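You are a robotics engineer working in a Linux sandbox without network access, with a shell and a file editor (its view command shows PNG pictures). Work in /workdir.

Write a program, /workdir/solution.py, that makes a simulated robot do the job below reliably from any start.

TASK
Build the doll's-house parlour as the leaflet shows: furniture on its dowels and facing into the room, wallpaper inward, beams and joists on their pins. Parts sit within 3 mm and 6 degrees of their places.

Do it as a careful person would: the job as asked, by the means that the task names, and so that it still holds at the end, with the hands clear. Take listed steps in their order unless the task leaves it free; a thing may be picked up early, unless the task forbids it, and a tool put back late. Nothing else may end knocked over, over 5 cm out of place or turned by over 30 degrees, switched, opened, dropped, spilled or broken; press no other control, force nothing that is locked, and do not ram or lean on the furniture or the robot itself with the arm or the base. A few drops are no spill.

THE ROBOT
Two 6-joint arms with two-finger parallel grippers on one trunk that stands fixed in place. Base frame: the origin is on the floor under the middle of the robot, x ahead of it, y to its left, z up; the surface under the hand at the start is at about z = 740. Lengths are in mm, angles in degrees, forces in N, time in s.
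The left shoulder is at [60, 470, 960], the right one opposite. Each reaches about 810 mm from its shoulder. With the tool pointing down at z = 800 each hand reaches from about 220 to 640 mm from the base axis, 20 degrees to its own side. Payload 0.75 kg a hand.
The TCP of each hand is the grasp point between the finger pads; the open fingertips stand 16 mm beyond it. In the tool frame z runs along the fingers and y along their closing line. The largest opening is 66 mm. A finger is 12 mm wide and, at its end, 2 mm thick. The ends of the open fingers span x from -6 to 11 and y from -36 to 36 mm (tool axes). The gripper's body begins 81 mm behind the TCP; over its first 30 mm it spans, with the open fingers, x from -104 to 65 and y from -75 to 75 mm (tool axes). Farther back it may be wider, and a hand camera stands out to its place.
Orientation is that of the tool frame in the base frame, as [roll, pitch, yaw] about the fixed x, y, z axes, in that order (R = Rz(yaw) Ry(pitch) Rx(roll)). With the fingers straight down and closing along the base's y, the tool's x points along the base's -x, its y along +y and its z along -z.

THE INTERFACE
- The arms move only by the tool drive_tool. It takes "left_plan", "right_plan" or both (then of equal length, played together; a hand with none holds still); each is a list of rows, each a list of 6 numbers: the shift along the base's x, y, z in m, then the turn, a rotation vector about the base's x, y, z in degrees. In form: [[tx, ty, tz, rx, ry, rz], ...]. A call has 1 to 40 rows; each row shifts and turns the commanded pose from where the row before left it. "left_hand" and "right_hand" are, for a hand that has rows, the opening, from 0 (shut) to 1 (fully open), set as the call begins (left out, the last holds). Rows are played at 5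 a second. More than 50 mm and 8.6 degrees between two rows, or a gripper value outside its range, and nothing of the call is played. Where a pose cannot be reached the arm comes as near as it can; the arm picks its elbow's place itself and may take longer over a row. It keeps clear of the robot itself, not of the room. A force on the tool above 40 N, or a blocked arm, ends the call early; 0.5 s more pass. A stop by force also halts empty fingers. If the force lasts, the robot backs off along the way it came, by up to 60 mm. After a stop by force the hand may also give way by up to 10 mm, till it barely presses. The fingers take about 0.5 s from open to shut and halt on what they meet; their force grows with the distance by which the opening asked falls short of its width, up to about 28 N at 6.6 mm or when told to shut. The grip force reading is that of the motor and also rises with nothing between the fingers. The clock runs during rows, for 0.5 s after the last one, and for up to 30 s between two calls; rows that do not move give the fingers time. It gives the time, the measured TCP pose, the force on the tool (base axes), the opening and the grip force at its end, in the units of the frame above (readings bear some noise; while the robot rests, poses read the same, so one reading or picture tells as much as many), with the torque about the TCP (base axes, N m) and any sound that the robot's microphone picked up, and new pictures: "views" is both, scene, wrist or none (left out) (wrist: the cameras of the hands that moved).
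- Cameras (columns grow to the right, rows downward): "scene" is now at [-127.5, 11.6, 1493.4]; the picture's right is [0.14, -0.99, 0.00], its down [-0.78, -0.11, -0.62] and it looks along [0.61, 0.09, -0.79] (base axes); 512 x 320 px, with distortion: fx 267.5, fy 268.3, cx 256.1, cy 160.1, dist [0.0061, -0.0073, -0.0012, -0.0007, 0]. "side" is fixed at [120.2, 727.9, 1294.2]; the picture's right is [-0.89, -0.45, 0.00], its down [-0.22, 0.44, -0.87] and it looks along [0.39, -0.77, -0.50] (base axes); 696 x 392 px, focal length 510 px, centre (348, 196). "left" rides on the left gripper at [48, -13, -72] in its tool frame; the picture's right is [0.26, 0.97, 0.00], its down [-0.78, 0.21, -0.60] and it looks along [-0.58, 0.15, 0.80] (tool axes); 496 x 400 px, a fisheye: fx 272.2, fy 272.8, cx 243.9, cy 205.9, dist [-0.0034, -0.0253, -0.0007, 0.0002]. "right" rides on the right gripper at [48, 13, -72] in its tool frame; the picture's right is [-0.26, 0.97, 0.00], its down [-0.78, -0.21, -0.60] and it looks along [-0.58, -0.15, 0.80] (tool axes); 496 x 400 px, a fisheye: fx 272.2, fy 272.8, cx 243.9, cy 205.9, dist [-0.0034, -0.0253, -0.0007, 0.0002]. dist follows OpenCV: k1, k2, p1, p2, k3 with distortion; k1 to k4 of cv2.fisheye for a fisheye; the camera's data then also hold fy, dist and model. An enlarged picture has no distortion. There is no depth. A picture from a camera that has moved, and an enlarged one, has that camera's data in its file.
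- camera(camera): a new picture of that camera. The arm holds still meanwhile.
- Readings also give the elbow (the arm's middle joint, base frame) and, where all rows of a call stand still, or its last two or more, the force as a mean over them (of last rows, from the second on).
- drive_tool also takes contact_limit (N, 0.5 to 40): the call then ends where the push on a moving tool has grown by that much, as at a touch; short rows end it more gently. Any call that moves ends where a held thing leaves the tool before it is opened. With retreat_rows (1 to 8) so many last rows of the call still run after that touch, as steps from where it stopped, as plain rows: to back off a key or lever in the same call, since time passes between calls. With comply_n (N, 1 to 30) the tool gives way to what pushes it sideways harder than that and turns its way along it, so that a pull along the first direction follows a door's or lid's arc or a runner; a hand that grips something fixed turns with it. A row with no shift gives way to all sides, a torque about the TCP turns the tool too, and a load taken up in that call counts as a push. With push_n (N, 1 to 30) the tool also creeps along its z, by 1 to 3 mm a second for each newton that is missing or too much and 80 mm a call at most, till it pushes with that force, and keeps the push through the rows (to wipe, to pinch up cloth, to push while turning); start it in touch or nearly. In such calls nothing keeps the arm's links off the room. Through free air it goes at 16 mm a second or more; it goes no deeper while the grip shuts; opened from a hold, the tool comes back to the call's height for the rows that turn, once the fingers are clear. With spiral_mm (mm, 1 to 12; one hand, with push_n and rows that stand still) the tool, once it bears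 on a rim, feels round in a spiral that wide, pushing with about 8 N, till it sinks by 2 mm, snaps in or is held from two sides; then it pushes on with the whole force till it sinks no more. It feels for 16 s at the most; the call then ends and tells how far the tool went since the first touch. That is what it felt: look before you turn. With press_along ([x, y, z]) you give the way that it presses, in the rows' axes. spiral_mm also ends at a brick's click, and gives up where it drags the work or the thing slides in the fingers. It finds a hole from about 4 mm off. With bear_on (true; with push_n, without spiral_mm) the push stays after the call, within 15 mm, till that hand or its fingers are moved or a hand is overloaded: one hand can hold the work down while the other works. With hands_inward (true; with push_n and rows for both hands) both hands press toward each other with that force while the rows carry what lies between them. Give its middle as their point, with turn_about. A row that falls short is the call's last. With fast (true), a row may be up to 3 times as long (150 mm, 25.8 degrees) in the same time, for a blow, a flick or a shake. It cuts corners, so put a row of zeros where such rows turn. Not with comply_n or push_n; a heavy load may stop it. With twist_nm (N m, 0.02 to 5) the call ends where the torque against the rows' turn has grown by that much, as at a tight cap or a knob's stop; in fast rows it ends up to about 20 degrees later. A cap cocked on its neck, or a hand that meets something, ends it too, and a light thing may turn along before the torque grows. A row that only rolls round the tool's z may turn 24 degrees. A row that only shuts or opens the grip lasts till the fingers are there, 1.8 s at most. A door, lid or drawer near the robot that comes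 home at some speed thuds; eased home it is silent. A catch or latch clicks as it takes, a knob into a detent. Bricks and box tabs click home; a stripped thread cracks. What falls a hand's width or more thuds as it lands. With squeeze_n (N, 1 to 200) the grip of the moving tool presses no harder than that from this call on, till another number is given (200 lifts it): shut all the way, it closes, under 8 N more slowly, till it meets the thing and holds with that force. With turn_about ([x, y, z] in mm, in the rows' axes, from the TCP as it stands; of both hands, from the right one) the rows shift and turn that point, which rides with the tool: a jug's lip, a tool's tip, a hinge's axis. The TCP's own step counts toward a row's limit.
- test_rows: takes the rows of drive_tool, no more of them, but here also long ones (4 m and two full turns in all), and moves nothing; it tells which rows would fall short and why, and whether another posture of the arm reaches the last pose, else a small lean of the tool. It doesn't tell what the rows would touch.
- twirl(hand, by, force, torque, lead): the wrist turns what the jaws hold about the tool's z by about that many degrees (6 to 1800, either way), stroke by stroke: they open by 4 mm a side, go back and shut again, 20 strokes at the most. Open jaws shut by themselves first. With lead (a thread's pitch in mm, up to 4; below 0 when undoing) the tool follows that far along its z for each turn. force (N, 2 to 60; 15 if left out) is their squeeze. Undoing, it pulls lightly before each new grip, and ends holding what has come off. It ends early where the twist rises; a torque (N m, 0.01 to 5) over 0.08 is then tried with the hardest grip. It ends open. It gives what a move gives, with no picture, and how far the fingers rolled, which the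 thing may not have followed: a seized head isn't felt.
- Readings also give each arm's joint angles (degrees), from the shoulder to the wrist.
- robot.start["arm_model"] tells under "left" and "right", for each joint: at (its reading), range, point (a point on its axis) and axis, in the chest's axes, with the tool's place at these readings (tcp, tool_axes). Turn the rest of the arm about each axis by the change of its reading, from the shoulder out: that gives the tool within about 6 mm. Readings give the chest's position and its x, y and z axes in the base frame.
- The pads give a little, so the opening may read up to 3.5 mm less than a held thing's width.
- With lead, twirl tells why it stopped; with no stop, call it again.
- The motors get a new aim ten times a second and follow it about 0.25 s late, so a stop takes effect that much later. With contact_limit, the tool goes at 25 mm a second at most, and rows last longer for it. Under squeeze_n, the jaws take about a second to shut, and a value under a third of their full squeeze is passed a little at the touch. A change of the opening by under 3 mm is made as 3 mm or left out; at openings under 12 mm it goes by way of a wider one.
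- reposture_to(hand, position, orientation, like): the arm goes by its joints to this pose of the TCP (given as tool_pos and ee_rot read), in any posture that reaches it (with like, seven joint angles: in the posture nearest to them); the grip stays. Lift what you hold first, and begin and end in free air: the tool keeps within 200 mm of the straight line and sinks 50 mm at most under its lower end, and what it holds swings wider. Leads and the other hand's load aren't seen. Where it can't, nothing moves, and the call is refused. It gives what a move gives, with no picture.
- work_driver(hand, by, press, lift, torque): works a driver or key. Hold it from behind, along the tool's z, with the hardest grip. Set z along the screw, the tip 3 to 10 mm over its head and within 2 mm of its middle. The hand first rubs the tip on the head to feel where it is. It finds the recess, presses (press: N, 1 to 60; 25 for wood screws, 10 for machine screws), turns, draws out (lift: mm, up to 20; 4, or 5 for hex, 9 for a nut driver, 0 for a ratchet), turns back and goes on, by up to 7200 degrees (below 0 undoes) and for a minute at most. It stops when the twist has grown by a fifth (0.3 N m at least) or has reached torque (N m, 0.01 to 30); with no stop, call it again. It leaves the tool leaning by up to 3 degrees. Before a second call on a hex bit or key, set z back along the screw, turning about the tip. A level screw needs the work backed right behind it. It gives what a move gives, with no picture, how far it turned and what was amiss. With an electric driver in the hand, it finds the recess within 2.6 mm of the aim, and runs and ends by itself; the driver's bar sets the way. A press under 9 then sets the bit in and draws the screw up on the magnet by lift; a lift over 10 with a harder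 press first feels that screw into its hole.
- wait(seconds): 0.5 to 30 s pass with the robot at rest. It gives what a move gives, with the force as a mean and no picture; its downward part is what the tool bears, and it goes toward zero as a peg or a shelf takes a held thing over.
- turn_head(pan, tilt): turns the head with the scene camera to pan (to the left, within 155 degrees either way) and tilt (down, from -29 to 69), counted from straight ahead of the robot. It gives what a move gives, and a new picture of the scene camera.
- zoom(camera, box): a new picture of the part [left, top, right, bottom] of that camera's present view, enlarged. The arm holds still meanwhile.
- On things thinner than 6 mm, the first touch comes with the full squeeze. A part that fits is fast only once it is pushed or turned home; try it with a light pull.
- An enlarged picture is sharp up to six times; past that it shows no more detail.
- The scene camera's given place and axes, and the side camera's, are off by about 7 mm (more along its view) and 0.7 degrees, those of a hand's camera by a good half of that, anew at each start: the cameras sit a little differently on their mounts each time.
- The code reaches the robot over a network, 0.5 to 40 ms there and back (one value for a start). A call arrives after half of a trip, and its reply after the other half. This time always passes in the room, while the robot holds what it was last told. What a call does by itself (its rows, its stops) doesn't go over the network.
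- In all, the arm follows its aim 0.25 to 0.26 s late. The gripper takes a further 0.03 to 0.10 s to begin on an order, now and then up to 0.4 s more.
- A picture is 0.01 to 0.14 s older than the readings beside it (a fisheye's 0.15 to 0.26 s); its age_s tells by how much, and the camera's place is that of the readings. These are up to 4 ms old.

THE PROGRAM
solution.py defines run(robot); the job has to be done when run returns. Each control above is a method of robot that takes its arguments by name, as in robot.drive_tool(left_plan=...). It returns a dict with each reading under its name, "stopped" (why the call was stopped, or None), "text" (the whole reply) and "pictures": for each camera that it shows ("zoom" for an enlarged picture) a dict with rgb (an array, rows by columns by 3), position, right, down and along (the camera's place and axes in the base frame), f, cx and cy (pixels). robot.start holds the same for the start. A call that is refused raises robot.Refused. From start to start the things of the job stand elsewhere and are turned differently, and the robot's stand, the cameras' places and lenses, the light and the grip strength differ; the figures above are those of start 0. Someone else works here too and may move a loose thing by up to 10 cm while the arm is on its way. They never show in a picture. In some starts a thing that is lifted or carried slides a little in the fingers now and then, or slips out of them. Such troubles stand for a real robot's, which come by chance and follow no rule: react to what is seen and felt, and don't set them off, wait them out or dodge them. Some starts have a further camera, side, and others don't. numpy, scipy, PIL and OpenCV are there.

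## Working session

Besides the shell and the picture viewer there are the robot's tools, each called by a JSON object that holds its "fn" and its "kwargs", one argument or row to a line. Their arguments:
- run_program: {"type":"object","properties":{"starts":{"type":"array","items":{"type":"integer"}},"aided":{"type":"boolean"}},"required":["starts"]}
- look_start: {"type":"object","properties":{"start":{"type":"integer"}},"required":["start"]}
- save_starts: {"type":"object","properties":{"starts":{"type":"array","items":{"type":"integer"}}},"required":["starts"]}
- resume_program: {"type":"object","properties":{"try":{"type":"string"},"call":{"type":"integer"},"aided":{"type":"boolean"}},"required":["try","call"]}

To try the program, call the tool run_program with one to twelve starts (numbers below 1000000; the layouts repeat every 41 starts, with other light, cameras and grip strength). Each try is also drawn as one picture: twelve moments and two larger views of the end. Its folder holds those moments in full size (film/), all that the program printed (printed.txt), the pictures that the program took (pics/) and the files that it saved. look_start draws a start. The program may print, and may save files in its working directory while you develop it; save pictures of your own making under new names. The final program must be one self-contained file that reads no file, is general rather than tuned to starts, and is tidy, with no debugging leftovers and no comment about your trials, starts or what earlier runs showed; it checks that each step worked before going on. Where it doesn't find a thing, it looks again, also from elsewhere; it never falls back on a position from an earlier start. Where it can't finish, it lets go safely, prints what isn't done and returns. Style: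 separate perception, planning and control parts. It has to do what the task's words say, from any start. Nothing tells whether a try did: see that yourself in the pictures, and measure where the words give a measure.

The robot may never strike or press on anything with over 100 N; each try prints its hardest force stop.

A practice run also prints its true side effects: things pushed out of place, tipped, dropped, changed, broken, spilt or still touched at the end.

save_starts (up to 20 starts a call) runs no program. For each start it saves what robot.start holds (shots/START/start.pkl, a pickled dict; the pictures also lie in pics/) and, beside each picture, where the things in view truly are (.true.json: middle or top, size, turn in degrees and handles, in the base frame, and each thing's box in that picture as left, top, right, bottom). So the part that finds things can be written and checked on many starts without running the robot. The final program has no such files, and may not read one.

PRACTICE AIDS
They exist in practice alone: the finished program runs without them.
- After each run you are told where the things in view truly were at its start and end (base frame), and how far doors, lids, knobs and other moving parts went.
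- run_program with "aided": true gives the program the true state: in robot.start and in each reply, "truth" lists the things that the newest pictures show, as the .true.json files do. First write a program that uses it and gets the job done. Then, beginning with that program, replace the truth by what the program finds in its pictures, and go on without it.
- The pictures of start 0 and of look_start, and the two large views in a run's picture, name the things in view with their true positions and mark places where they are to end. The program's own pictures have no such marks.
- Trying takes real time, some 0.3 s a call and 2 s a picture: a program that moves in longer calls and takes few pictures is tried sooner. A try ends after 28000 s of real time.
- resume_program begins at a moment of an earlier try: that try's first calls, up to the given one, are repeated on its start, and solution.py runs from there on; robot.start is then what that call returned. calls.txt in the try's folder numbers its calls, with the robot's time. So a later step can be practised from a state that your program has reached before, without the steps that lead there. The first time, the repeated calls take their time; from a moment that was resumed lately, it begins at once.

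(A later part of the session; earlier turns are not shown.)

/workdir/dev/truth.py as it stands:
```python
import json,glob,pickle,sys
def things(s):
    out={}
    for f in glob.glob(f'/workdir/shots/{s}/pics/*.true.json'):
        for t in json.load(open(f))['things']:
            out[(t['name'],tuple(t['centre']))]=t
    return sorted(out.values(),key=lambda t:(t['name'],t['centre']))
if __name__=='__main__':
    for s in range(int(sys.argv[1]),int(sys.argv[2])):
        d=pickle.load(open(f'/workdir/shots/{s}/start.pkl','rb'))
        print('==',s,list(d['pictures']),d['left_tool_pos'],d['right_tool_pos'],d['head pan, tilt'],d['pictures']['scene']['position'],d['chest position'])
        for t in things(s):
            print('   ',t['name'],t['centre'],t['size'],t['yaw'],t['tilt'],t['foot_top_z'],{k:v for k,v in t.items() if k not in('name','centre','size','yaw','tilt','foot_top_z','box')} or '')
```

```bash
cd /workdir; cat > dev/t2.py <<'E'
import sys,pickle
sys.path.insert(0,'dev')
from truth import things
import numpy as np
for s in range(0,30):
    d=pickle.load(open(f'/workdir/shots/{s}/start.pkl','rb'))
    T=things(s)
    lw=[t for t in T if t['name']=='long wall panel'][0]['centre']
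    off=np.array(lw)-np.array([656,292,804])
    print('==',s,'side' in d['pictures'],'off',off,len(T),d['left_tool_pos'],d['right_tool_pos'])
    out=[]
    for t in T:
        c=np.array(t['centre'])-off
        nom={'door':[(513,292)],'long c':[(614,-255),(662,-255)],'long w':[(656,292)],'pale':[(523,-255),(566,-256)],'slot':[(415,214),(415,266),(415,318),(415,370)],'wind':[(587,292)],'model long':[(468,-332)]}
        ok=False
        for k,v in nom.items():
            if t['name'].startswith(k) and min(np.hypot(c[0]-a,c[1]-b) for a,b in v)<1.5 and abs(t['yaw']+90)<1: ok=True
        if not ok: out.append(f"{t['name'].replace('model ','')} {c[0]:.0f},{c[1]:.0f} z{t['foot_top_z'][0]:.0f} y{t['yaw']:.0f} t{t['tilt']}")
    print('    ',' | '.join(out))
E
python3 dev/t2.py
```

```text
== 0 True off [0. 0. 0.] 16 [316.4, 158.6, 1067.4] [313.1, -164.6, 1040.2]
     armchair 444,-211 z750 y-165 t0 | dresser 442,-399 z740 y26 t0 | fireplace 436,-81 z750 y46 t0 | round table 380,-183 z750 y-89 t0
== 1 True off [   0. -150.    0.] 16 [349.6, 43.7, 1016.4] [419.7, -391.3, 1046.1]
     long ceiling beam 613,-279 z758 y91 t0 | armchair 382,-265 z750 y-179 t0 | dresser 468,-255 z750 y-90 t0 | fireplace 386,-124 z750 y-95 t0 | round table 408,-195 z750 y-90 t0
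== 2 True off [-100.  -50.    0.] 16 [345.3, 72.8, 960.9] [382.5, -251.8, 1040.5]
     armchair 496,-403 z740 y161 t0 | dresser 404,-440 z740 y-179 t90 | fireplace 685,-102 z750 y-24 t0 | round table 439,-156 z750 y51 t0
== 3 True off [-100. -150.    0.] 16 [352.3, 0.9, 959.3] [408.4, -349.6, 1034.3]
     armchair 442,-396 z740 y-108 t19 | dresser 526,-376 z750 y-2 t0 | fireplace 410,-81 z750 y38 t0 | round table 380,5 z750 y-117 t0
== 4 True off [0. 0. 0.] 16 [367.5, 199.5, 1040.1] [314.0, -162.1, 1063.2]
     armchair 471,-411 z740 y62 t0 | dresser 477,-230 z750 y-84 t0 | fireplace 381,-15 z750 y-85 t0 | round table 409,-112 z750 y142 t0
== 5 True off [0. 0. 0.] 16 [268.5, 107.9, 1078.8] [313.6, -163.4, 1072.1]
     armchair 437,-406 z740 y-32 t0 | dresser 434,-245 z750 y-35 t0 | fireplace 411,-155 z750 y-151 t0 | round table 409,-80 z750 y75 t0
== 6 True off [   0. -100.    0.] 16 [349.5, 47.6, 1013.2] [413.2, -267.3, 999.8]
     armchair 397,-347 z750 y104 t0 | dresser 392,-296 z750 y-21 t0 | fireplace 413,-166 z750 y-144 t0 | round table 378,-94 z750 y-168 t0
== 7 True off [ 50. -50.   0.] 16 [322.8, 144.8, 1045.2] [316.4, -157.6, 1062.2]
     armchair 572,-370 z750 y-112 t0 | dresser 427,-415 z740 y113 t0 | fireplace 386,-88 z750 y-27 t0 | round table 392,17 z750 y109 t0
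== 8 True off [-100.    0.    0.] 16 [339.5, 96.8, 990.1] [368.2, -196.2, 1001.1]
     armchair 469,-410 z740 y131 t0 | dresser 404,-440 z740 y-88 t90 | fireplace 409,-52 z750 y-136 t0 | round table 383,-196 z750 y45 t0
== 9 True off [50.  0.  0.] 16 [310.3, 171.0, 1069.0] [374.6, -183.0, 1006.0]
     armchair 501,-412 z740 y169 t0 | dresser 516,-363 z750 y154 t0 | fireplace 397,-24 z750 y117 t0 | round table 411,-95 z750 y-173 t0
== 10 True off [0. 0. 0.] 16 [268.8, 108.3, 1060.9] [310.4, -169.9, 1051.1]
     armchair 425,-318 z750 y-116 t0 | dresser 458,-424 z740 y-180 t0 | fireplace 429,7 z750 y147 t0 | round table 399,-108 z750 y153 t0
== 11 True off [  0. -50.   0.] 16 [279.3, 77.1, 1083.6] [431.3, -251.0, 1001.3]
     armchair 522,-375 z750 y124 t0 | dresser 441,-442 z740 y-165 t90 | fireplace 705,-199 z740 y95 t0 | round table 355,-145 z727 y96 t75
== 12 True off [0. 0. 0.] 16 [275.0, 91.7, 1075.8] [328.4, -128.7, 993.4]
     armchair 385,-401 z740 y-72 t22 | dresser 479,-277 z750 y21 t0 | fireplace 434,-155 z750 y19 t0 | round table 405,-94 z750 y-110 t0
== 13 True off [-50.   0.   0.] 16 [272.4, 98.6, 1060.4] [333.0, -115.9, 1009.8]
     armchair 463,-398 z740 y-3 t0 | dresser 451,-212 z750 y-147 t0 | fireplace 425,-42 z750 y-26 t0 | round table 397,-133 z750 y42 t0
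== 14 True off [0. 0. 0.] 16 [338.7, 101.7, 1024.5] [332.4, -116.6, 1040.2]
     long ceiling beam 612,-324 z744 y-88 t7 | armchair 440,-422 z740 y-93 t90 | dresser 415,-257 z750 y38 t0 | fireplace 376,-150 z750 y25 t0 | round table 401,-51 z750 y-77 t0
== 15 True off [   0. -100.    0.] 16 [348.9, 47.8, 991.0] [356.6, -217.7, 1005.6]
     armchair 384,-289 z750 y-76 t0 | dresser 482,-213 z750 y-132 t0 | fireplace 433,-43 z750 y121 t0 | round table 388,-117 z750 y-85 t0
== 16 True off [  0. -50.   0.] 16 [344.1, 81.9, 1037.4] [306.6, -176.4, 1083.4]
     armchair 421,-360 z750 y-118 t0 | dresser 520,-408 z740 y-58 t0 | fireplace 382,13 z750 y141 t0 | round table 373,-143 z750 y145 t0
== 17 True off [   0. -150.    0.] 16 [350.9, 35.8, 1010.0] [314.0, -276.0, 1068.5]
     armchair 441,-416 z740 y62 t0 | dresser 502,-432 z740 y-21 t90 | fireplace 400,-1 z750 y-61 t0 | round table 419,-172 z750 y-23 t0
== 18 True off [0. 0. 0.] 16 [384.2, 162.8, 961.7] [320.4, -149.0, 1010.5]
     armchair 387,-281 z750 y28 t0 | dresser 425,-364 z750 y79 t0 | fireplace 468,-165 z750 y-90 t0 | round table 378,-59 z750 y163 t0
== 19 True off [50.  0.  0.] 16 [407.2, 219.1, 988.9] [335.2, -110.4, 1024.4]
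     armchair 412,-370 z750 y-65 t0 | dresser 480,-273 z750 y-79 t0 | fireplace 393,-34 z750 y-6 t0 | round table 429,-112 z750 y-156 t0
== 20 True off [-50.   0.   0.] 16 [327.5, 133.4, 1024.6] [313.4, -163.8, 1084.3]
     armchair 414,-405 z740 y16 t19 | dresser 473,-214 z750 y-144 t0 | fireplace 395,-1 z750 y170 t0 | round table 405,-165 z750 y170 t0
== 21 True off [0. 0. 0.] 16 [342.0, 89.5, 1015.2] [370.1, -192.4, 1014.7]
     armchair 458,-225 z750 y87 t0 | dresser 393,-367 z750 y153 t0 | fireplace 414,-134 z750 y126 t0 | round table 408,-195 z750 y-90 t0
== 22 True off [   0. -100.    0.] 16 [346.0, 69.9, 1022.2] [329.9, -256.3, 1059.4]
     armchair 414,-379 z750 y-59 t0 | dresser 468,-255 z750 y-90 t0 | fireplace 385,-14 z750 y-63 t0 | round table 382,-160 z750 y140 t0
== 23 True off [-50.   0.   0.] 16 [317.3, 155.5, 1044.4] [268.4, -106.6, 1078.6]
     armchair 469,-428 z740 y-9 t0 | dresser 494,-277 z750 y86 t0 | fireplace 405,-51 z750 y1 t0 | round table 398,-144 z750 y-113 t0
== 24 True off [ -50. -100.    0.] 16 [283.3, 58.1, 1052.4] [346.7, -233.4, 1083.6]
     armchair 458,-226 z750 y-171 t0 | dresser 411,-340 z750 y173 t0 | fireplace 396,-199 z750 y102 t0 | round table 384,-116 z750 y-37 t0
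== 25 True off [   0. -100.    0.] 16 [349.7, 38.8, 959.7] [394.8, -241.4, 1021.1]
     armchair 501,-395 z740 y52 t19 | dresser 382,-437 z740 y174 t90 | fireplace 417,0 z750 y-110 t0 | round table 435,-166 z750 y34 t0
== 26 True off [-100.  -50.    0.] 16 [347.6, 63.0, 1021.1] [346.7, -233.4, 1057.8]
     armchair 506,-414 z740 y-14 t0 | dresser 393,-246 z750 y123 t0 | fireplace 413,-189 z750 y17 t0 | round table 418,-128 z750 y-1 t0
== 27 True off [-50.   0.   0.] 16 [328.8, 130.8, 1019.2] [324.8, -139.0, 1036.9]
     armchair 387,-404 z740 y52 t21 | dresser 456,-379 z750 y28 t0 | fireplace 381,-14 z750 y10 t0 | round table 397,-85 z750 y156 t0
== 28 True off [ -50. -100.    0.] 16 [286.7, 34.4, 1036.0] [381.9, -249.9, 1009.7]
     long ceiling beam 617,-222 z758 y-93 t0 | armchair 411,-405 z740 y-77 t0 | dresser 530,-375 z750 y151 t0 | fireplace 380,-69 z750 y173 t0 | round table 412,-157 z750 y71 t0
== 29 True off [0. 0. 0.] 16 [275.9, 88.2, 1048.8] [329.4, -126.6, 1001.8]
     armchair 517,-378 z750 y127 t0 | dresser 457,-420 z740 y-112 t0 | fireplace 419,-29 z750 y-41 t0 | round table 425,-127 z750 y-49 t0
```

```bash
cd /workdir; cat > dev/mont.py <<'E'
import sys,cv2,numpy as np
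def mont(files,out,cols=3,scale=1.0,labels=None):
    ims=[cv2.imread(f) if isinstance(f,str) else f for f in files]
    if scale!=1: ims=[cv2.resize(i,None,fx=scale,fy=scale,interpolation=cv2.INTER_AREA if scale<1 else cv2.INTER_CUBIC) for i in ims]
    h=max(i.shape[0] for i in ims);w=max(i.shape[1] for i in ims)
    rows=(len(ims)+cols-1)//cols
    M=np.zeros((rows*h,cols*w,3),np.uint8)
    for k,i in enumerate(ims):
        r,c=divmod(k,cols);M[r*h:r*h+i.shape[0],c*w:c*w+i.shape[1]]=i
        lab=labels[k] if labels else (files[k].split('/')[-1] if isinstance(files[k],str) else '')
        cv2.putText(M,str(lab),(c*w+3,r*h+14),cv2.FONT_HERSHEY_SIMPLEX,0.45,(0,255,255),1)
    cv2.imwrite(out,M)
if __name__=='__main__':
    mont(sys.argv[4:],sys.argv[1],int(sys.argv[2]),float(sys.argv[3]))
E
mkdir -p v; python3 -c "
import sys;sys.path.insert(0,'dev')
from mont import mont
mont([f'shots/{s}/pics/000_scene.png' for s in range(2,14)],'v/m.png',3,1.0,list(range(2,14)))"
```

```text
(no output)
```

View /workdir/v/m.png

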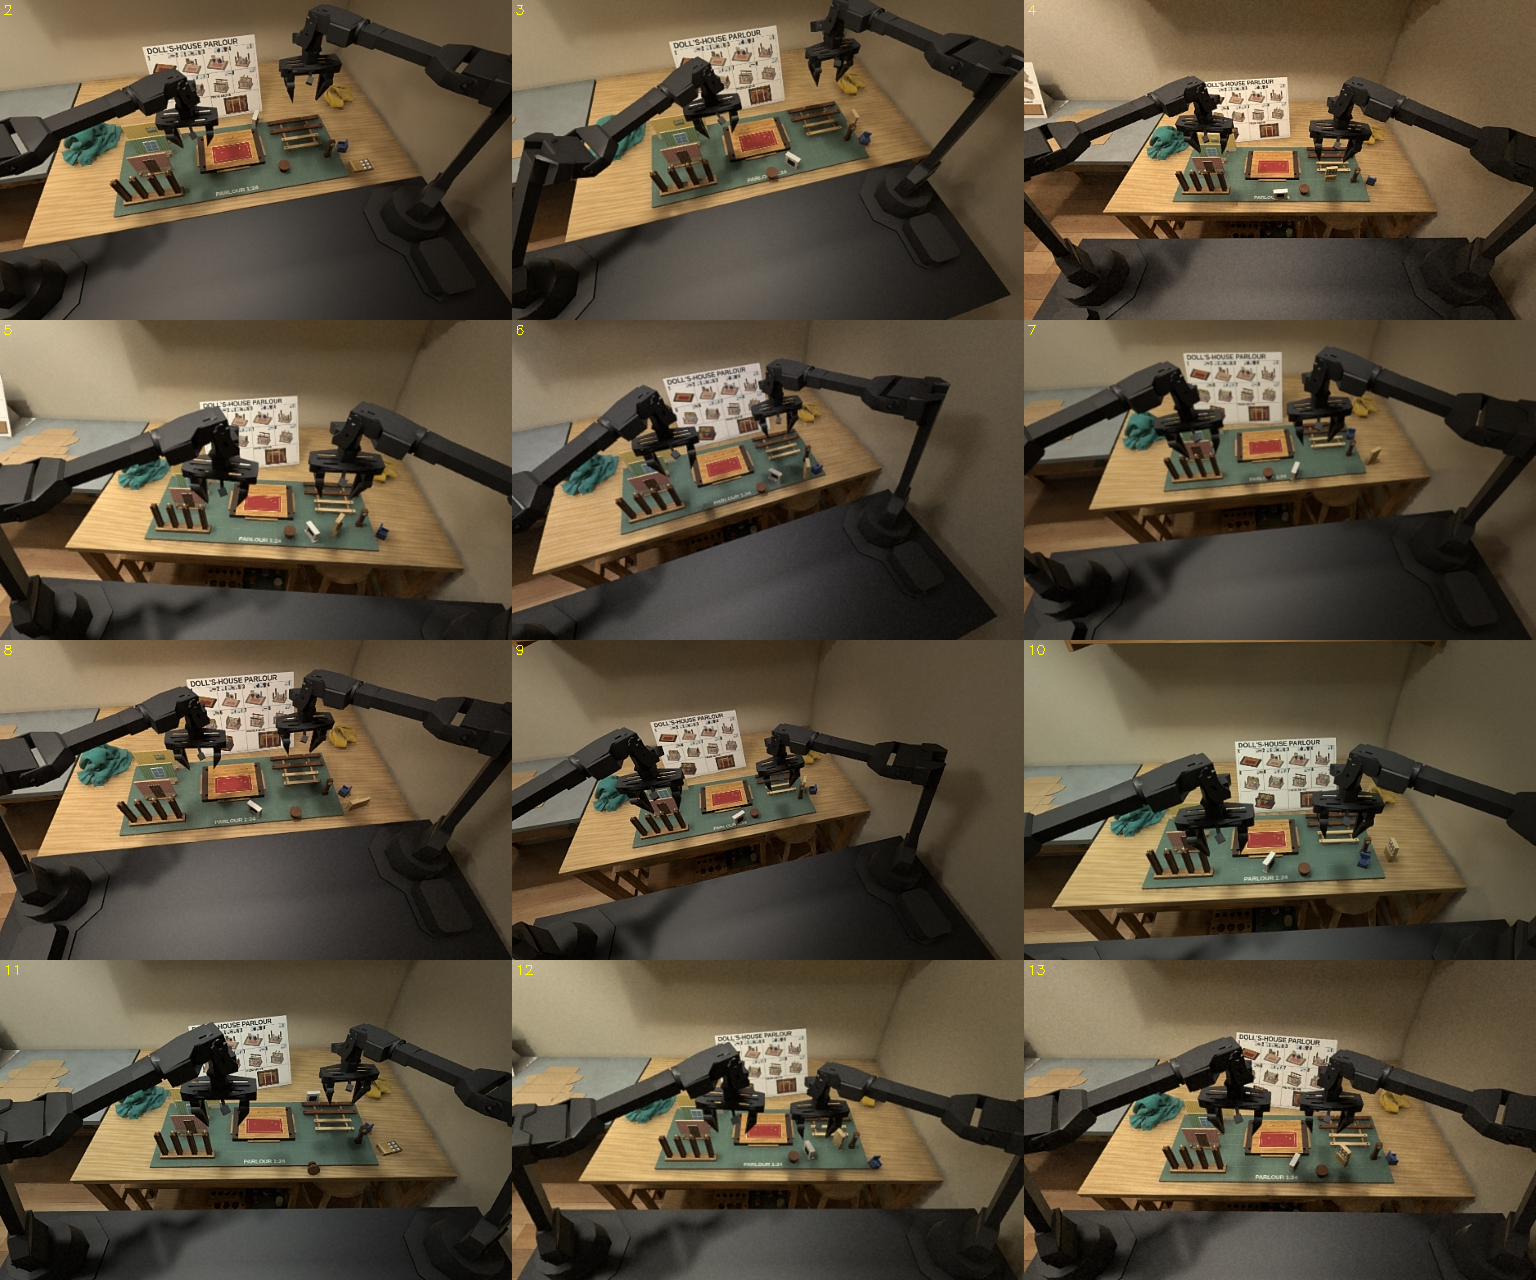

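```bash
cd /workdir; cat > solution.py <<'E'
import numpy as np
def run(robot):
    # move arms aside
    r=robot.drive_tool(left_plan=[[0,0.04,0.0,0,0,0]]*6,right_plan=[[0,-0.04,0.0,0,0,0]]*6,views='scene')
    print(r['text'])
    r=robot.turn_head(pan=0,tilt=40)
    print(r['text'])
    r=robot.zoom(camera='side',box=[60,40,300,240]); print(r['text'], r['pictures']['zoom']['rgb'].shape)
    for b in ([70,80,170,160],[150,60,250,140],[100,130,200,210],[190,120,290,200],[120,170,220,250],[230,195,380,275],[240,230,350,390],[100,200,280,360],[300,130,410,190],[370,120,460,230]):
        r=robot.zoom(camera='side',box=b); print({k:(v if k!='rgb' else v.shape) for k,v in r['pictures']['zoom'].items()})
    r=robot.zoom(camera='scene',box=[190,80,320,180]); print({k:(v if k!='rgb' else v.shape) for k,v in r['pictures']['zoom'].items()})
E
```

```text
(no output)
```

{"fn": "run_program", "kwargs": {
  "starts": [0],
  "aided": true
}}

```text
start 0: the program ran to its end; ended at 3 s after 14 calls; force stops 0; side effects: none; picture: runs/004_start0/film.png
truly, at the start (base frame, mm): model fireplace middle [436.0, -81.0, 776.0], turned 46.0 degrees; model dresser middle [442.0, -399.0, 779.0], turned 26.0 degrees; model longcase clock middle [468.0, -332.0, 792.0], turned -90.0 degrees; round model table middle [380.0, -183.0, 766.0], turned -89.0 degrees; model armchair middle [444.0, -211.0, 772.0], turned -165.0 degrees; slotted corner post middle [415.0, 370.0, 819.0], turned -90.0 degrees; slotted corner post middle [415.0, 318.0, 819.0], turned -90.0 degrees; slotted corner post middle [415.0, 266.0, 819.0], turned -90.0 degrees; slotted corner post middle [415.0, 214.0, 819.0], turned -90.0 degrees; long wall panel middle [656.0, 292.0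, 804.0], turned -90.0 degrees; window wall panel middle [587.0, 292.0, 804.0], turned -90.0 degrees; door wall panel middle [513.0, 292.0, 804.0], turned -90.0 degrees; long ceiling beam middle [662.0, -255.0, 767.0], turned -90.0 degrees; pale ceiling joist middle [566.0, -256.0, 762.0], turned -90.0 degrees; long ceiling beam middle [614.0, -255.0, 767.0], turned -90.0 degrees; pale ceiling joist middle [523.0, -255.0, 762.0], turned -90.0 degrees
truly, at the end (base frame, mm): model fireplace middle [436.0, -81.0, 776.0], turned 46.0 degrees; model dresser middle [442.0, -399.0, 779.0], turned 26.0 degrees; model longcase clock middle [468.0, -332.0, 792.0], turned -90.0 degrees; round model table middle [380.0, -183.0, 766.0], turned -89.0 degrees; model armchair middle [444.0, -211.0, 772.0], turned -165.0 degrees; slotted corner post middle [415.0, 370.0, 819.0], turned -90.0 degrees; slotted corner post middle [415.0, 318.0, 819.0], turned -90.0 degrees; slotted corner post middle [415.0, 266.0, 819.0], turned -90.0 degrees; slotted corner post middle [415.0, 214.0, 819.0], turned -90.0 degrees; long wall panel middle [656.0, 292.0, 804.0], turned -90.0 degrees; window wall panel middle [587.0, 292.0, 804.0], turned -90.0 degrees; door wall panel middle [513.0, 292.0, 804.0], turned -90.0 degrees; long ceiling beam middle [662.0, -255.0, 767.0], turned -90.0 degrees; pale ceiling joist middle [566.0, -256.0, 762.0], turned -90.0 degrees; long ceiling beam middle [614.0, -255.0, 767.0], turned -90.0 degrees; pale ceiling joist middle [523.0, -255.0, 762.0], turned -90.0 degrees
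  0.    ]), 'down': array([-0.2249,  0.4424, -0.8682]), 'along': array([ 0.3935, -0.7739, -0.4963]), 'f': 2499.7, 'cx': 1073.2, 'cy': 666.4, 'age_s': 0.023, 'rgb': (392, 696, 3)}
{'position': array([ 120.2,  727.9, 1294.2]), 'right': array([-0.8914, -0.4533,  0.    ]), 'down': array([-0.2249,  0.4424, -0.8682]), 'along': array([ 0.3935, -0.7739, -0.4963]), 'f': 2499.7, 'cx': 1318.2, 'cy': 323.4, 'age_s': 0.019, 'rgb': (392, 696, 3)}
{'position': array([ 120.2,  727.9, 1294.2]), 'right': array([-0.8914, -0.4533,  0.    ]), 'down': array([-0.2249,  0.4424, -0.8682]), 'along': array([ 0.3935, -0.7739, -0.4963]), 'f': 2499.7, 'cx': 877.2, 'cy': 372.4, 'age_s': 0.039, 'rgb': (392, 696, 3)}
{'position': array([ 120.2,  727.9, 1294.2]), 'right': array([-0.8914, -0.4533,  0.    ]), 'down': array([-0.2249,  0.4424, -0.8682]), 'along': array([ 0.3935, -0.7739, -0.4963]), 'f': 2499.7, 'cx': 1220.2, 'cy': 127.4, 'age_s': 0.026, 'rgb': (392, 696, 3)}
{'position': array([ 120.2,  727.9, 1294.2]), 'right': array([-0.8914, -0.4533,  0.    ]), 'down': array([-0.2249,  0.4424, -0.8682]), 'along': array([ 0.3935, -0.7739, -0.4963]), 'f': 2367.1, 'cx': 547.5, 'cy': 15.0, 'age_s': 0.023, 'rgb': (392, 696, 3)}
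{'position': array([ 120.2,  727.9, 1294.2]), 'right': array([-0.8914, -0.4533,  0.    ]), 'down': array([-0.2249,  0.4424, -0.8682]), 'along': array([ 0.3935, -0.7739, -0.4963]), 'f': 1249.9, 'cx': 477.9, 'cy': -83.3, 'age_s': 0.043, 'rgb': (392, 696, 3)}
{'position': array([ 120.2,  727.9, 1294.2]), 'right': array([-0.8914, -0.4533,  0.    ]), 'down': array([-0.2249,  0.4424, -0.8682]), 'along': array([ 0.3935, -0.7739, -0.4963]), 'f': 1249.9, 'cx': 735.1, 'cy': -9.8, 'age_s': 0.03, 'rgb': (392, 696, 3)}
{'position': array([ 120.2,  727.9, 1294.2]), 'right': array([-0.8914, -0.4533,  0.    ]), 'down': array([-0.2249,  0.4424, -0.8682]), 'along': array([ 0.3935, -0.7739, -0.4963]), 'f': 3227.9, 'cx': 303.7, 'cy': 423.8, 'age_s': 0.04, 'rgb': (392, 696, 3)}
{'position': array([ 120.2,  727.9, 1294.2]), 'right': array([-0.8914, -0.4533,  0.    ]), 'down': array([-0.2249,  0.4424, -0.8682]), 'along': array([ 0.3935, -0.7739, -0.4963]), 'f': 1818.0, 'cx': 109.2, 'cy': 270.8, 'age_s': 0.037, 'rgb': (392, 696, 3)}
{'position': array([-1.158e+02, -1.000e-01,  1.511e+03]), 'right': array([-0.0012, -1.    ,  0.    ]), 'down': array([-0.6435,  0.0008, -0.7655]), 'along': array([ 0.7655, -0.0009, -0.6435]), 'f': 859.9, 'cx': 259.3, 'cy': 256.1, 'age_s': 0.03, 'rgb': (320, 512, 3)}
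```

```bash
cd /workdir; ls -R runs/004_start0; cat runs/004_start0/calls.txt; head -60 runs/004_start0/printed.txt | cut -c1-250; python3 dev/mont.py v/m.png 2 1.0 $(ls runs/004_start0/pics/*zoom*.png | head -6)
```

```text
runs/004_start0:
calls.txt
film
film.png
pics
printed.txt
solution.py

runs/004_start0/film:
00_0s.png
01_0s.png
02_2s.png
03_2s.png
04_2s.png
05_2s.png
06_3s.png
07_3s.png
08_3s.png
09_3s.png
10_3s.png
11_3s.png

runs/004_start0/pics:
000_left.json
000_left.png
000_right.json
000_right.png
000_scene.json
000_scene.png
000_side.json
000_side.png
001_scene.json
001_scene.png
002_scene.json
002_scene.png
003_zoom.json
003_zoom.png
004_zoom.json
004_zoom.png
005_zoom.json
005_zoom.png
006_zoom.json
006_zoom.png
007_zoom.json
007_zoom.png
008_zoom.json
008_zoom.png
009_zoom.json
009_zoom.png
010_zoom.json
010_zoom.png
011_zoom.json
011_zoom.png
012_zoom.json
012_zoom.png
013_zoom.json
013_zoom.png
014_zoom.json
014_zoom.png
1 1.7 s drive_tool
2 2.9 s turn_head
3 2.9 s zoom
4 2.9 s zoom
5 2.9 s zoom
6 3.0 s zoom
7 3.0 s zoom
8 3.0 s zoom
9 3.0 s zoom
10 3.1 s zoom
11 3.1 s zoom
12 3.1 s zoom
13 3.1 s zoom
14 3.1 s zoom
time: 1.7
left_tool_pos: [317.6, 397.9, 1071.2]
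left_ee_rot: [179.7, -1.1, 180.0]
left_contact_force: [2.2, -0.9, 0.8]
left_ft_torque: [-0.03, -0.03, 0.01]
left_opening: 65.9
left_gripper_force: 0.0
left_joint angles: [15.6, -16.6, 0.0, 105.3, 0.0, 92.4, 15.6]
left_elbow: [32.9, 478.0, 1265.1]
right_tool_pos: [315.1, -403.7, 1041.8]
right_ee_rot: [-179.9, -0.8, -179.9]
right_contact_force: [2.8, 0.4, 0.3]
right_ft_torque: [0.0, -0.07, -0.04]
right_opening: 65.9
right_gripper_force: 0.0
right_joint angles: [14.5, -17.4, 0.0, 111.7, 0.1, 86.5, 14.3]
right_elbow: [28.1, -477.8, 1264.0]
left joints allow a turn about the tool's z of: [190.0, -160.0]
right joints allow a turn about the tool's z of: [160.0, -180.0]
chest position: [0.1, -0.1, 960.0]
chest axes: [[1.0, 0.0, 0.0], [0.0, 1.0, 0.0], [0.0, 0.0, 1.0]]
head pan, tilt: [8.3, 51.8]
time: 2.9
left_tool_pos: [316.9, 398.2, 1070.7]
left_ee_rot: [179.7, -1.2, 179.8]
left_contact_force: [2.0, -0.4, 1.5]
left_ft_torque: [-0.02, 0.02, -0.03]
left_opening: 65.9
left_gripper_force: 0.1
left_joint angles: [15.6, -16.7, 0.0, 105.5, 0.0, 92.4, 15.4]
left_elbow: [31.9, 477.9, 1264.2]
right_tool_pos: [314.6, -403.9, 1041.5]
right_ee_rot: [-179.9, -0.9, -179.8]
right_contact_force: [1.3, 1.3, 1.0]
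right_ft_torque: [0.0, -0.02, -0.04]
right_opening: 65.9
right_gripper_force: 0.0
right_joint angles: [14.4, -17.4, 0.0, 111.8, 0.2, 86.5, 14.2]
right_elbow: [28.1, -477.8, 1264.0]
chest position: [0.1, -0.1, 960.0]
chest axes: [[1.0, 0.0, 0.0], [0.0, 1.0, 0.0], [0.0, 0.0, 1.0]]
head pan, tilt: [-0.1, 40.1]
1.96 times; it has an f, cx and cy of its own (392, 696, 3)
{'position': array([ 120.2,  727.9, 1294.2]), 'right': array([-0.8914, -0.4533,  0.    ]), 'down': array([-0.2249,  0.4424, -0.8682]), 'along': array([ 0.3935, -0.7739, -0.4963]), 'f': 2499.7, 'cx': 1465.2, 'cy': 568.4, 'age_s': 0.036, 'rgb': (392, 6
{'position': array([ 120.2,  727.9, 1294.2]), 'right': array([-0.8914, -0.4533,  0.    ]), 'down': array([-0.2249,  0.4424, -0.8682]), 'along': array([ 0.3935, -0.7739, -0.4963]), 'f': 2499.7, 'cx': 1073.2, 'cy': 666.4, 'age_s': 0.023, 'rgb': (392, 6
{'position': array([ 120.2,  727.9, 1294.2]), 'right': array([-0.8914, -0.4533,  0.    ]), 'down': array([-0.2249,  0.4424, -0.8682]), 'along': array([ 0.3935, -0.7739, -0.4963]), 'f': 2499.7, 'cx': 1318.2, 'cy': 323.4, 'age_s': 0.019, 'rgb': (392, 6
{'position': array([ 120.2,  727.9, 1294.2]), 'right': array([-0.8914, -0.4533,  0.    ]), 'down': array([-0.2249,  0.4424, -0.8682]), 'along': array([ 0.3935, -0.7739, -0.4963]), 'f': 2499.7, 'cx': 877.2, 'cy': 372.4, 'age_s': 0.039, 'rgb': (392, 69
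{'position': array([ 120.2,  727.9, 1294.2]), 'right': array([-0.8914, -0.4533,  0.    ]), 'down': array([-0.2249,  0.4424, -0.8682]), 'along': array([ 0.3935, -0.7739, -0.4963]), 'f': 2499.7, 'cx': 1220.2, 'cy': 127.4, 'age_s': 0.026, 'rgb': (392, 6
{'position': array([ 120.2,  727.9, 1294.2]), 'right': array([-0.8914, -0.4533,  0.    ]), 'down': array([-0.2249,  0.4424, -0.8682]), 'along': array([ 0.3935, -0.7739, -0.4963]), 'f': 2367.1, 'cx': 547.5, 'cy': 15.0, 'age_s': 0.023, 'rgb': (392, 696
{'position': array([ 120.2,  727.9, 1294.2]), 'right': array([-0.8914, -0.4533,  0.    ]), 'down': array([-0.2249,  0.4424, -0.8682]), 'along': array([ 0.3935, -0.7739, -0.4963]), 'f': 1249.9, 'cx': 477.9, 'cy': -83.3, 'age_s': 0.043, 'rgb': (392, 69
{'position': array([ 120.2,  727.9, 1294.2]), 'right': array([-0.8914, -0.4533,  0.    ]), 'down': array([-0.2249,  0.4424, -0.8682]), 'along': array([ 0.3935, -0.7739, -0.4963]), 'f': 1249.9, 'cx': 735.1, 'cy': -9.8, 'age_s': 0.03, 'rgb': (392, 696,
{'position': array([ 120.2,  727.9, 1294.2]), 'right': array([-0.8914, -0.4533,  0.    ]), 'down': array([-0.2249,  0.4424, -0.8682]), 'along': array([ 0.3935, -0.7739, -0.4963]), 'f': 3227.9, 'cx': 303.7, 'cy': 423.8, 'age_s': 0.04, 'rgb': (392, 696
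{'position': array([ 120.2,  727.9, 1294.2]), 'right': array([-0.8914, -0.4533,  0.    ]), 'down': array([-0.2249,  0.4424, -0.8682]), 'along': array([ 0.3935, -0.7739, -0.4963]), 'f': 1818.0, 'cx': 109.2, 'cy': 270.8, 'age_s': 0.037, 'rgb': (392, 69
{'position': array([-1.158e+02, -1.000e-01,  1.511e+03]), 'right': array([-0.0012, -1.    ,  0.    ]), 'down': array([-0.6435,  0.0008, -0.7655]), 'along': array([ 0.7655, -0.0009, -0.6435]), 'f': 859.9, 'cx': 259.3, 'cy': 256.1, 'age_s': 0.03, 'rgb'
```

View /workdir/v/m.png

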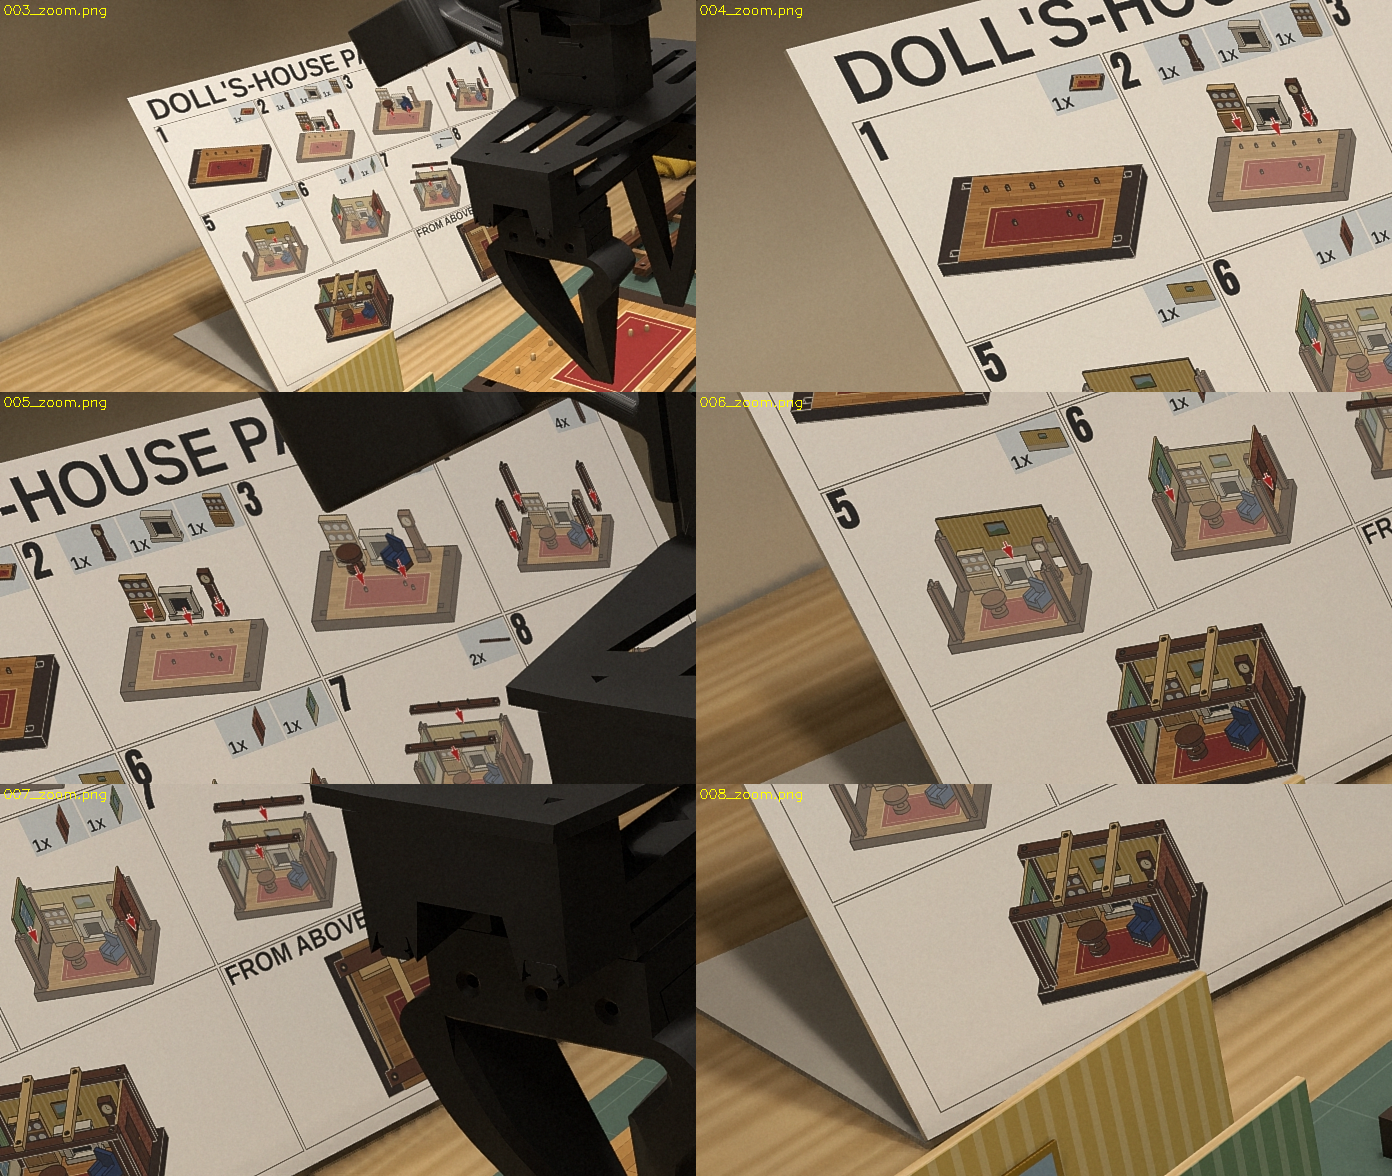

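View /workdir/runs/004_start0/film.png

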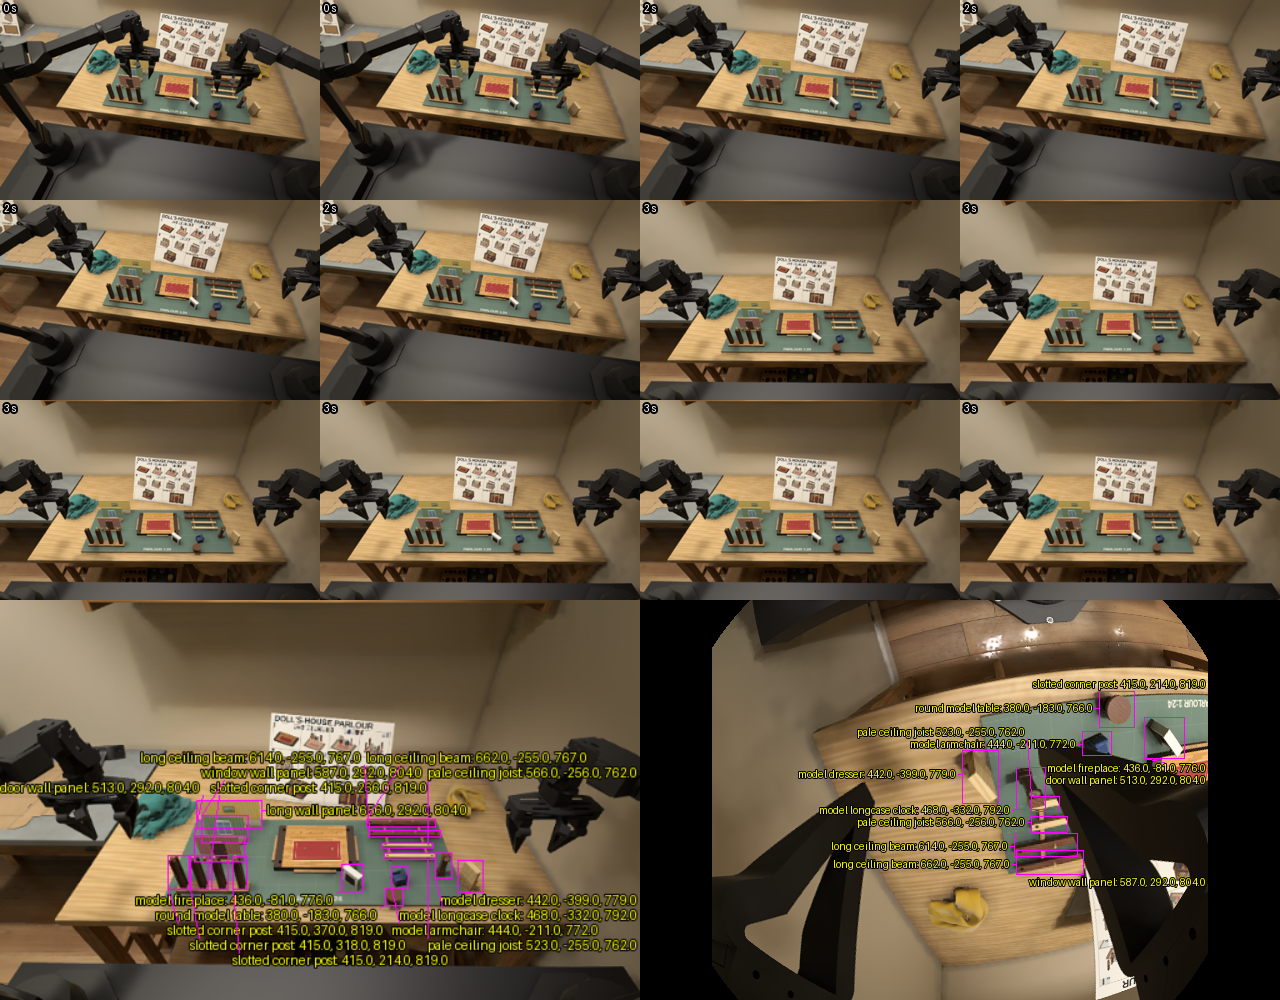

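```bash
cd /workdir; python3 dev/mont.py v/m.png 2 1.0 $(ls runs/004_start0/pics/*zoom*.png | tail -6)
```

```text
(no output)
```

View /workdir/v/m.png

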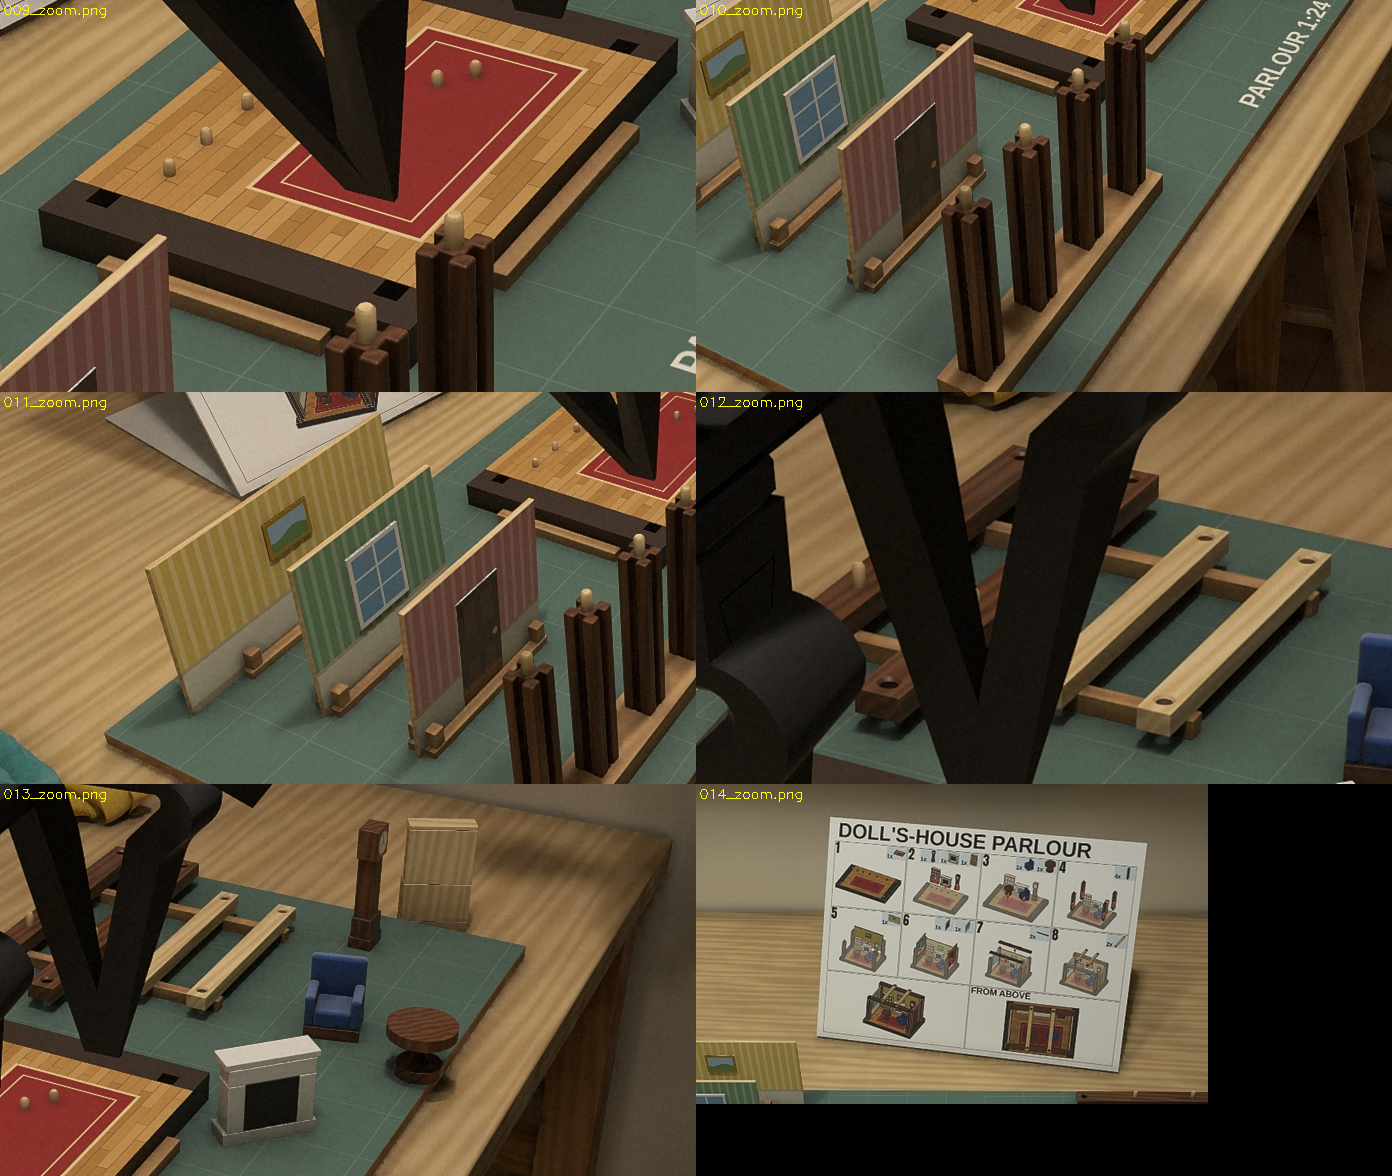

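```bash
cd /workdir; cat > dev/base.py <<'E'
import numpy as np, pickle, time, os
from scipy.spatial.transform import Rotation as Rot
DOWN=np.diag([-1.,1,-1])
def rot(ax,deg): return Rot.from_rotvec(np.array({'x':[1,0,0],'y':[0,1,0],'z':[0,0,1]}[ax],float)*np.radians(deg)).as_matrix()
class X:
    def __init__(s,robot):
        s.r=robot; s.last=robot.start; s.log=[]; s.cmd={}
        for h in('left','right'): s.cmd[h]=s.pose(h)
    def pose(s,h):
        return np.array(s.last[h+'_tool_pos'],float),Rot.from_euler('xyz',s.last[h+'_ee_rot'],degrees=True).as_matrix()
    def rec(s,r,tag=''):
        if 'left_tool_pos' in r: s.last=r
        d={k:v for k,v in s.last.items() if k not in('pictures','arm_model')}
        d['pictures']=r.get('pictures',{}); d['tag']=tag; d['cmd']={h:(a.copy(),b.copy()) for h,(a,b) in s.cmd.items()}
        if 'truth' in r: d['truth']=r['truth']
        s.log.append(d); return r
    def go(s,h,p,R=None,step=30,tag='',hold=1,**kw):
        p0,R0=s.cmd[h]; R=R0 if R is None else R; p=np.array(p,float)
        rv=Rot.from_matrix(R@R0.T).as_rotvec(degrees=True)
        n=int(max(1,np.ceil(np.linalg.norm(p-p0)/step),np.ceil(np.linalg.norm(rv)/8)))
        rows=[list((p-p0)/n/1000)+list(rv/n)]*n+[[0]*6]*hold
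        s.cmd[h]=(p,R)
        while len(rows)>40:
            s.r.drive_tool(**{h+'_plan':rows[:40]}); rows=rows[40:]
        r=s.rec(s.r.drive_tool(**{h+'_plan':rows},**kw),tag)
        q,Q=s.pose(h)
        print(tag,h,'cmd',np.round(p,1),'err',np.round(q-p,1),'rerr',np.round(Rot.from_matrix(Q@R.T).as_rotvec(degrees=True),1),'F',r[h+'_contact_force'],r['stopped'] or '')
        return r
    def zoom(s,cam,box,tag=''):
        return s.rec(s.r.zoom(camera=cam,box=[int(b) for b in box]),tag)
    def save(s,n='log.pkl'): pickle.dump(s.log,open(n,'wb'))
E
cat dev/base.py > solution.py; cat >> solution.py <<'E'
def run(robot):
    print(os.getcwd(),os.cpu_count())
    x=X(robot)
    t=time.time()
    x.go('right',[330,-400,1040],DOWN)
    r=x.go('left',[520,20,950],DOWN,views='wrist',tag='f0')
    print(r['truth'][:2] if isinstance(r['truth'],list) else str(r['truth'])[:600])
    r=x.zoom('left',[124,60,364,260],'z0'); print(r['text'],{k:(v if k!='rgb' else v.shape) for k,v in r['pictures']['zoom'].items()})
    r=x.zoom('left',[0,0,496,400],'z1'); print(r['text'],{k:(v if k!='rgb' else v.shape) for k,v in r['pictures']['zoom'].items()})
    r=x.zoom('left',[20,20,120,100],'z2'); print(r['text'],{k:(v if k!='rgb' else v.shape) for k,v in r['pictures']['zoom'].items()})
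    print('t',time.time()-t)
    p=np.array([540.,20,840])
    x.go('left',p,DOWN,views='wrist',tag='f1')
    for k in range(3): x.go('left',p,tag='still')
    for ax in range(3):
        for d in [1,1,1,1,1,1,-1,-1,-1,-1,-1,-1]:
            p=p.copy();p[ax]+=d
            x.go('left',p,tag='s',views='wrist')
    print('t',time.time()-t)
    for o in (0.5,0.25,0.0):
        x.go('left',p,left_hand=o,hold=4,views='wrist',tag='o')
    x.save()
E
```

```text
(no output)
```

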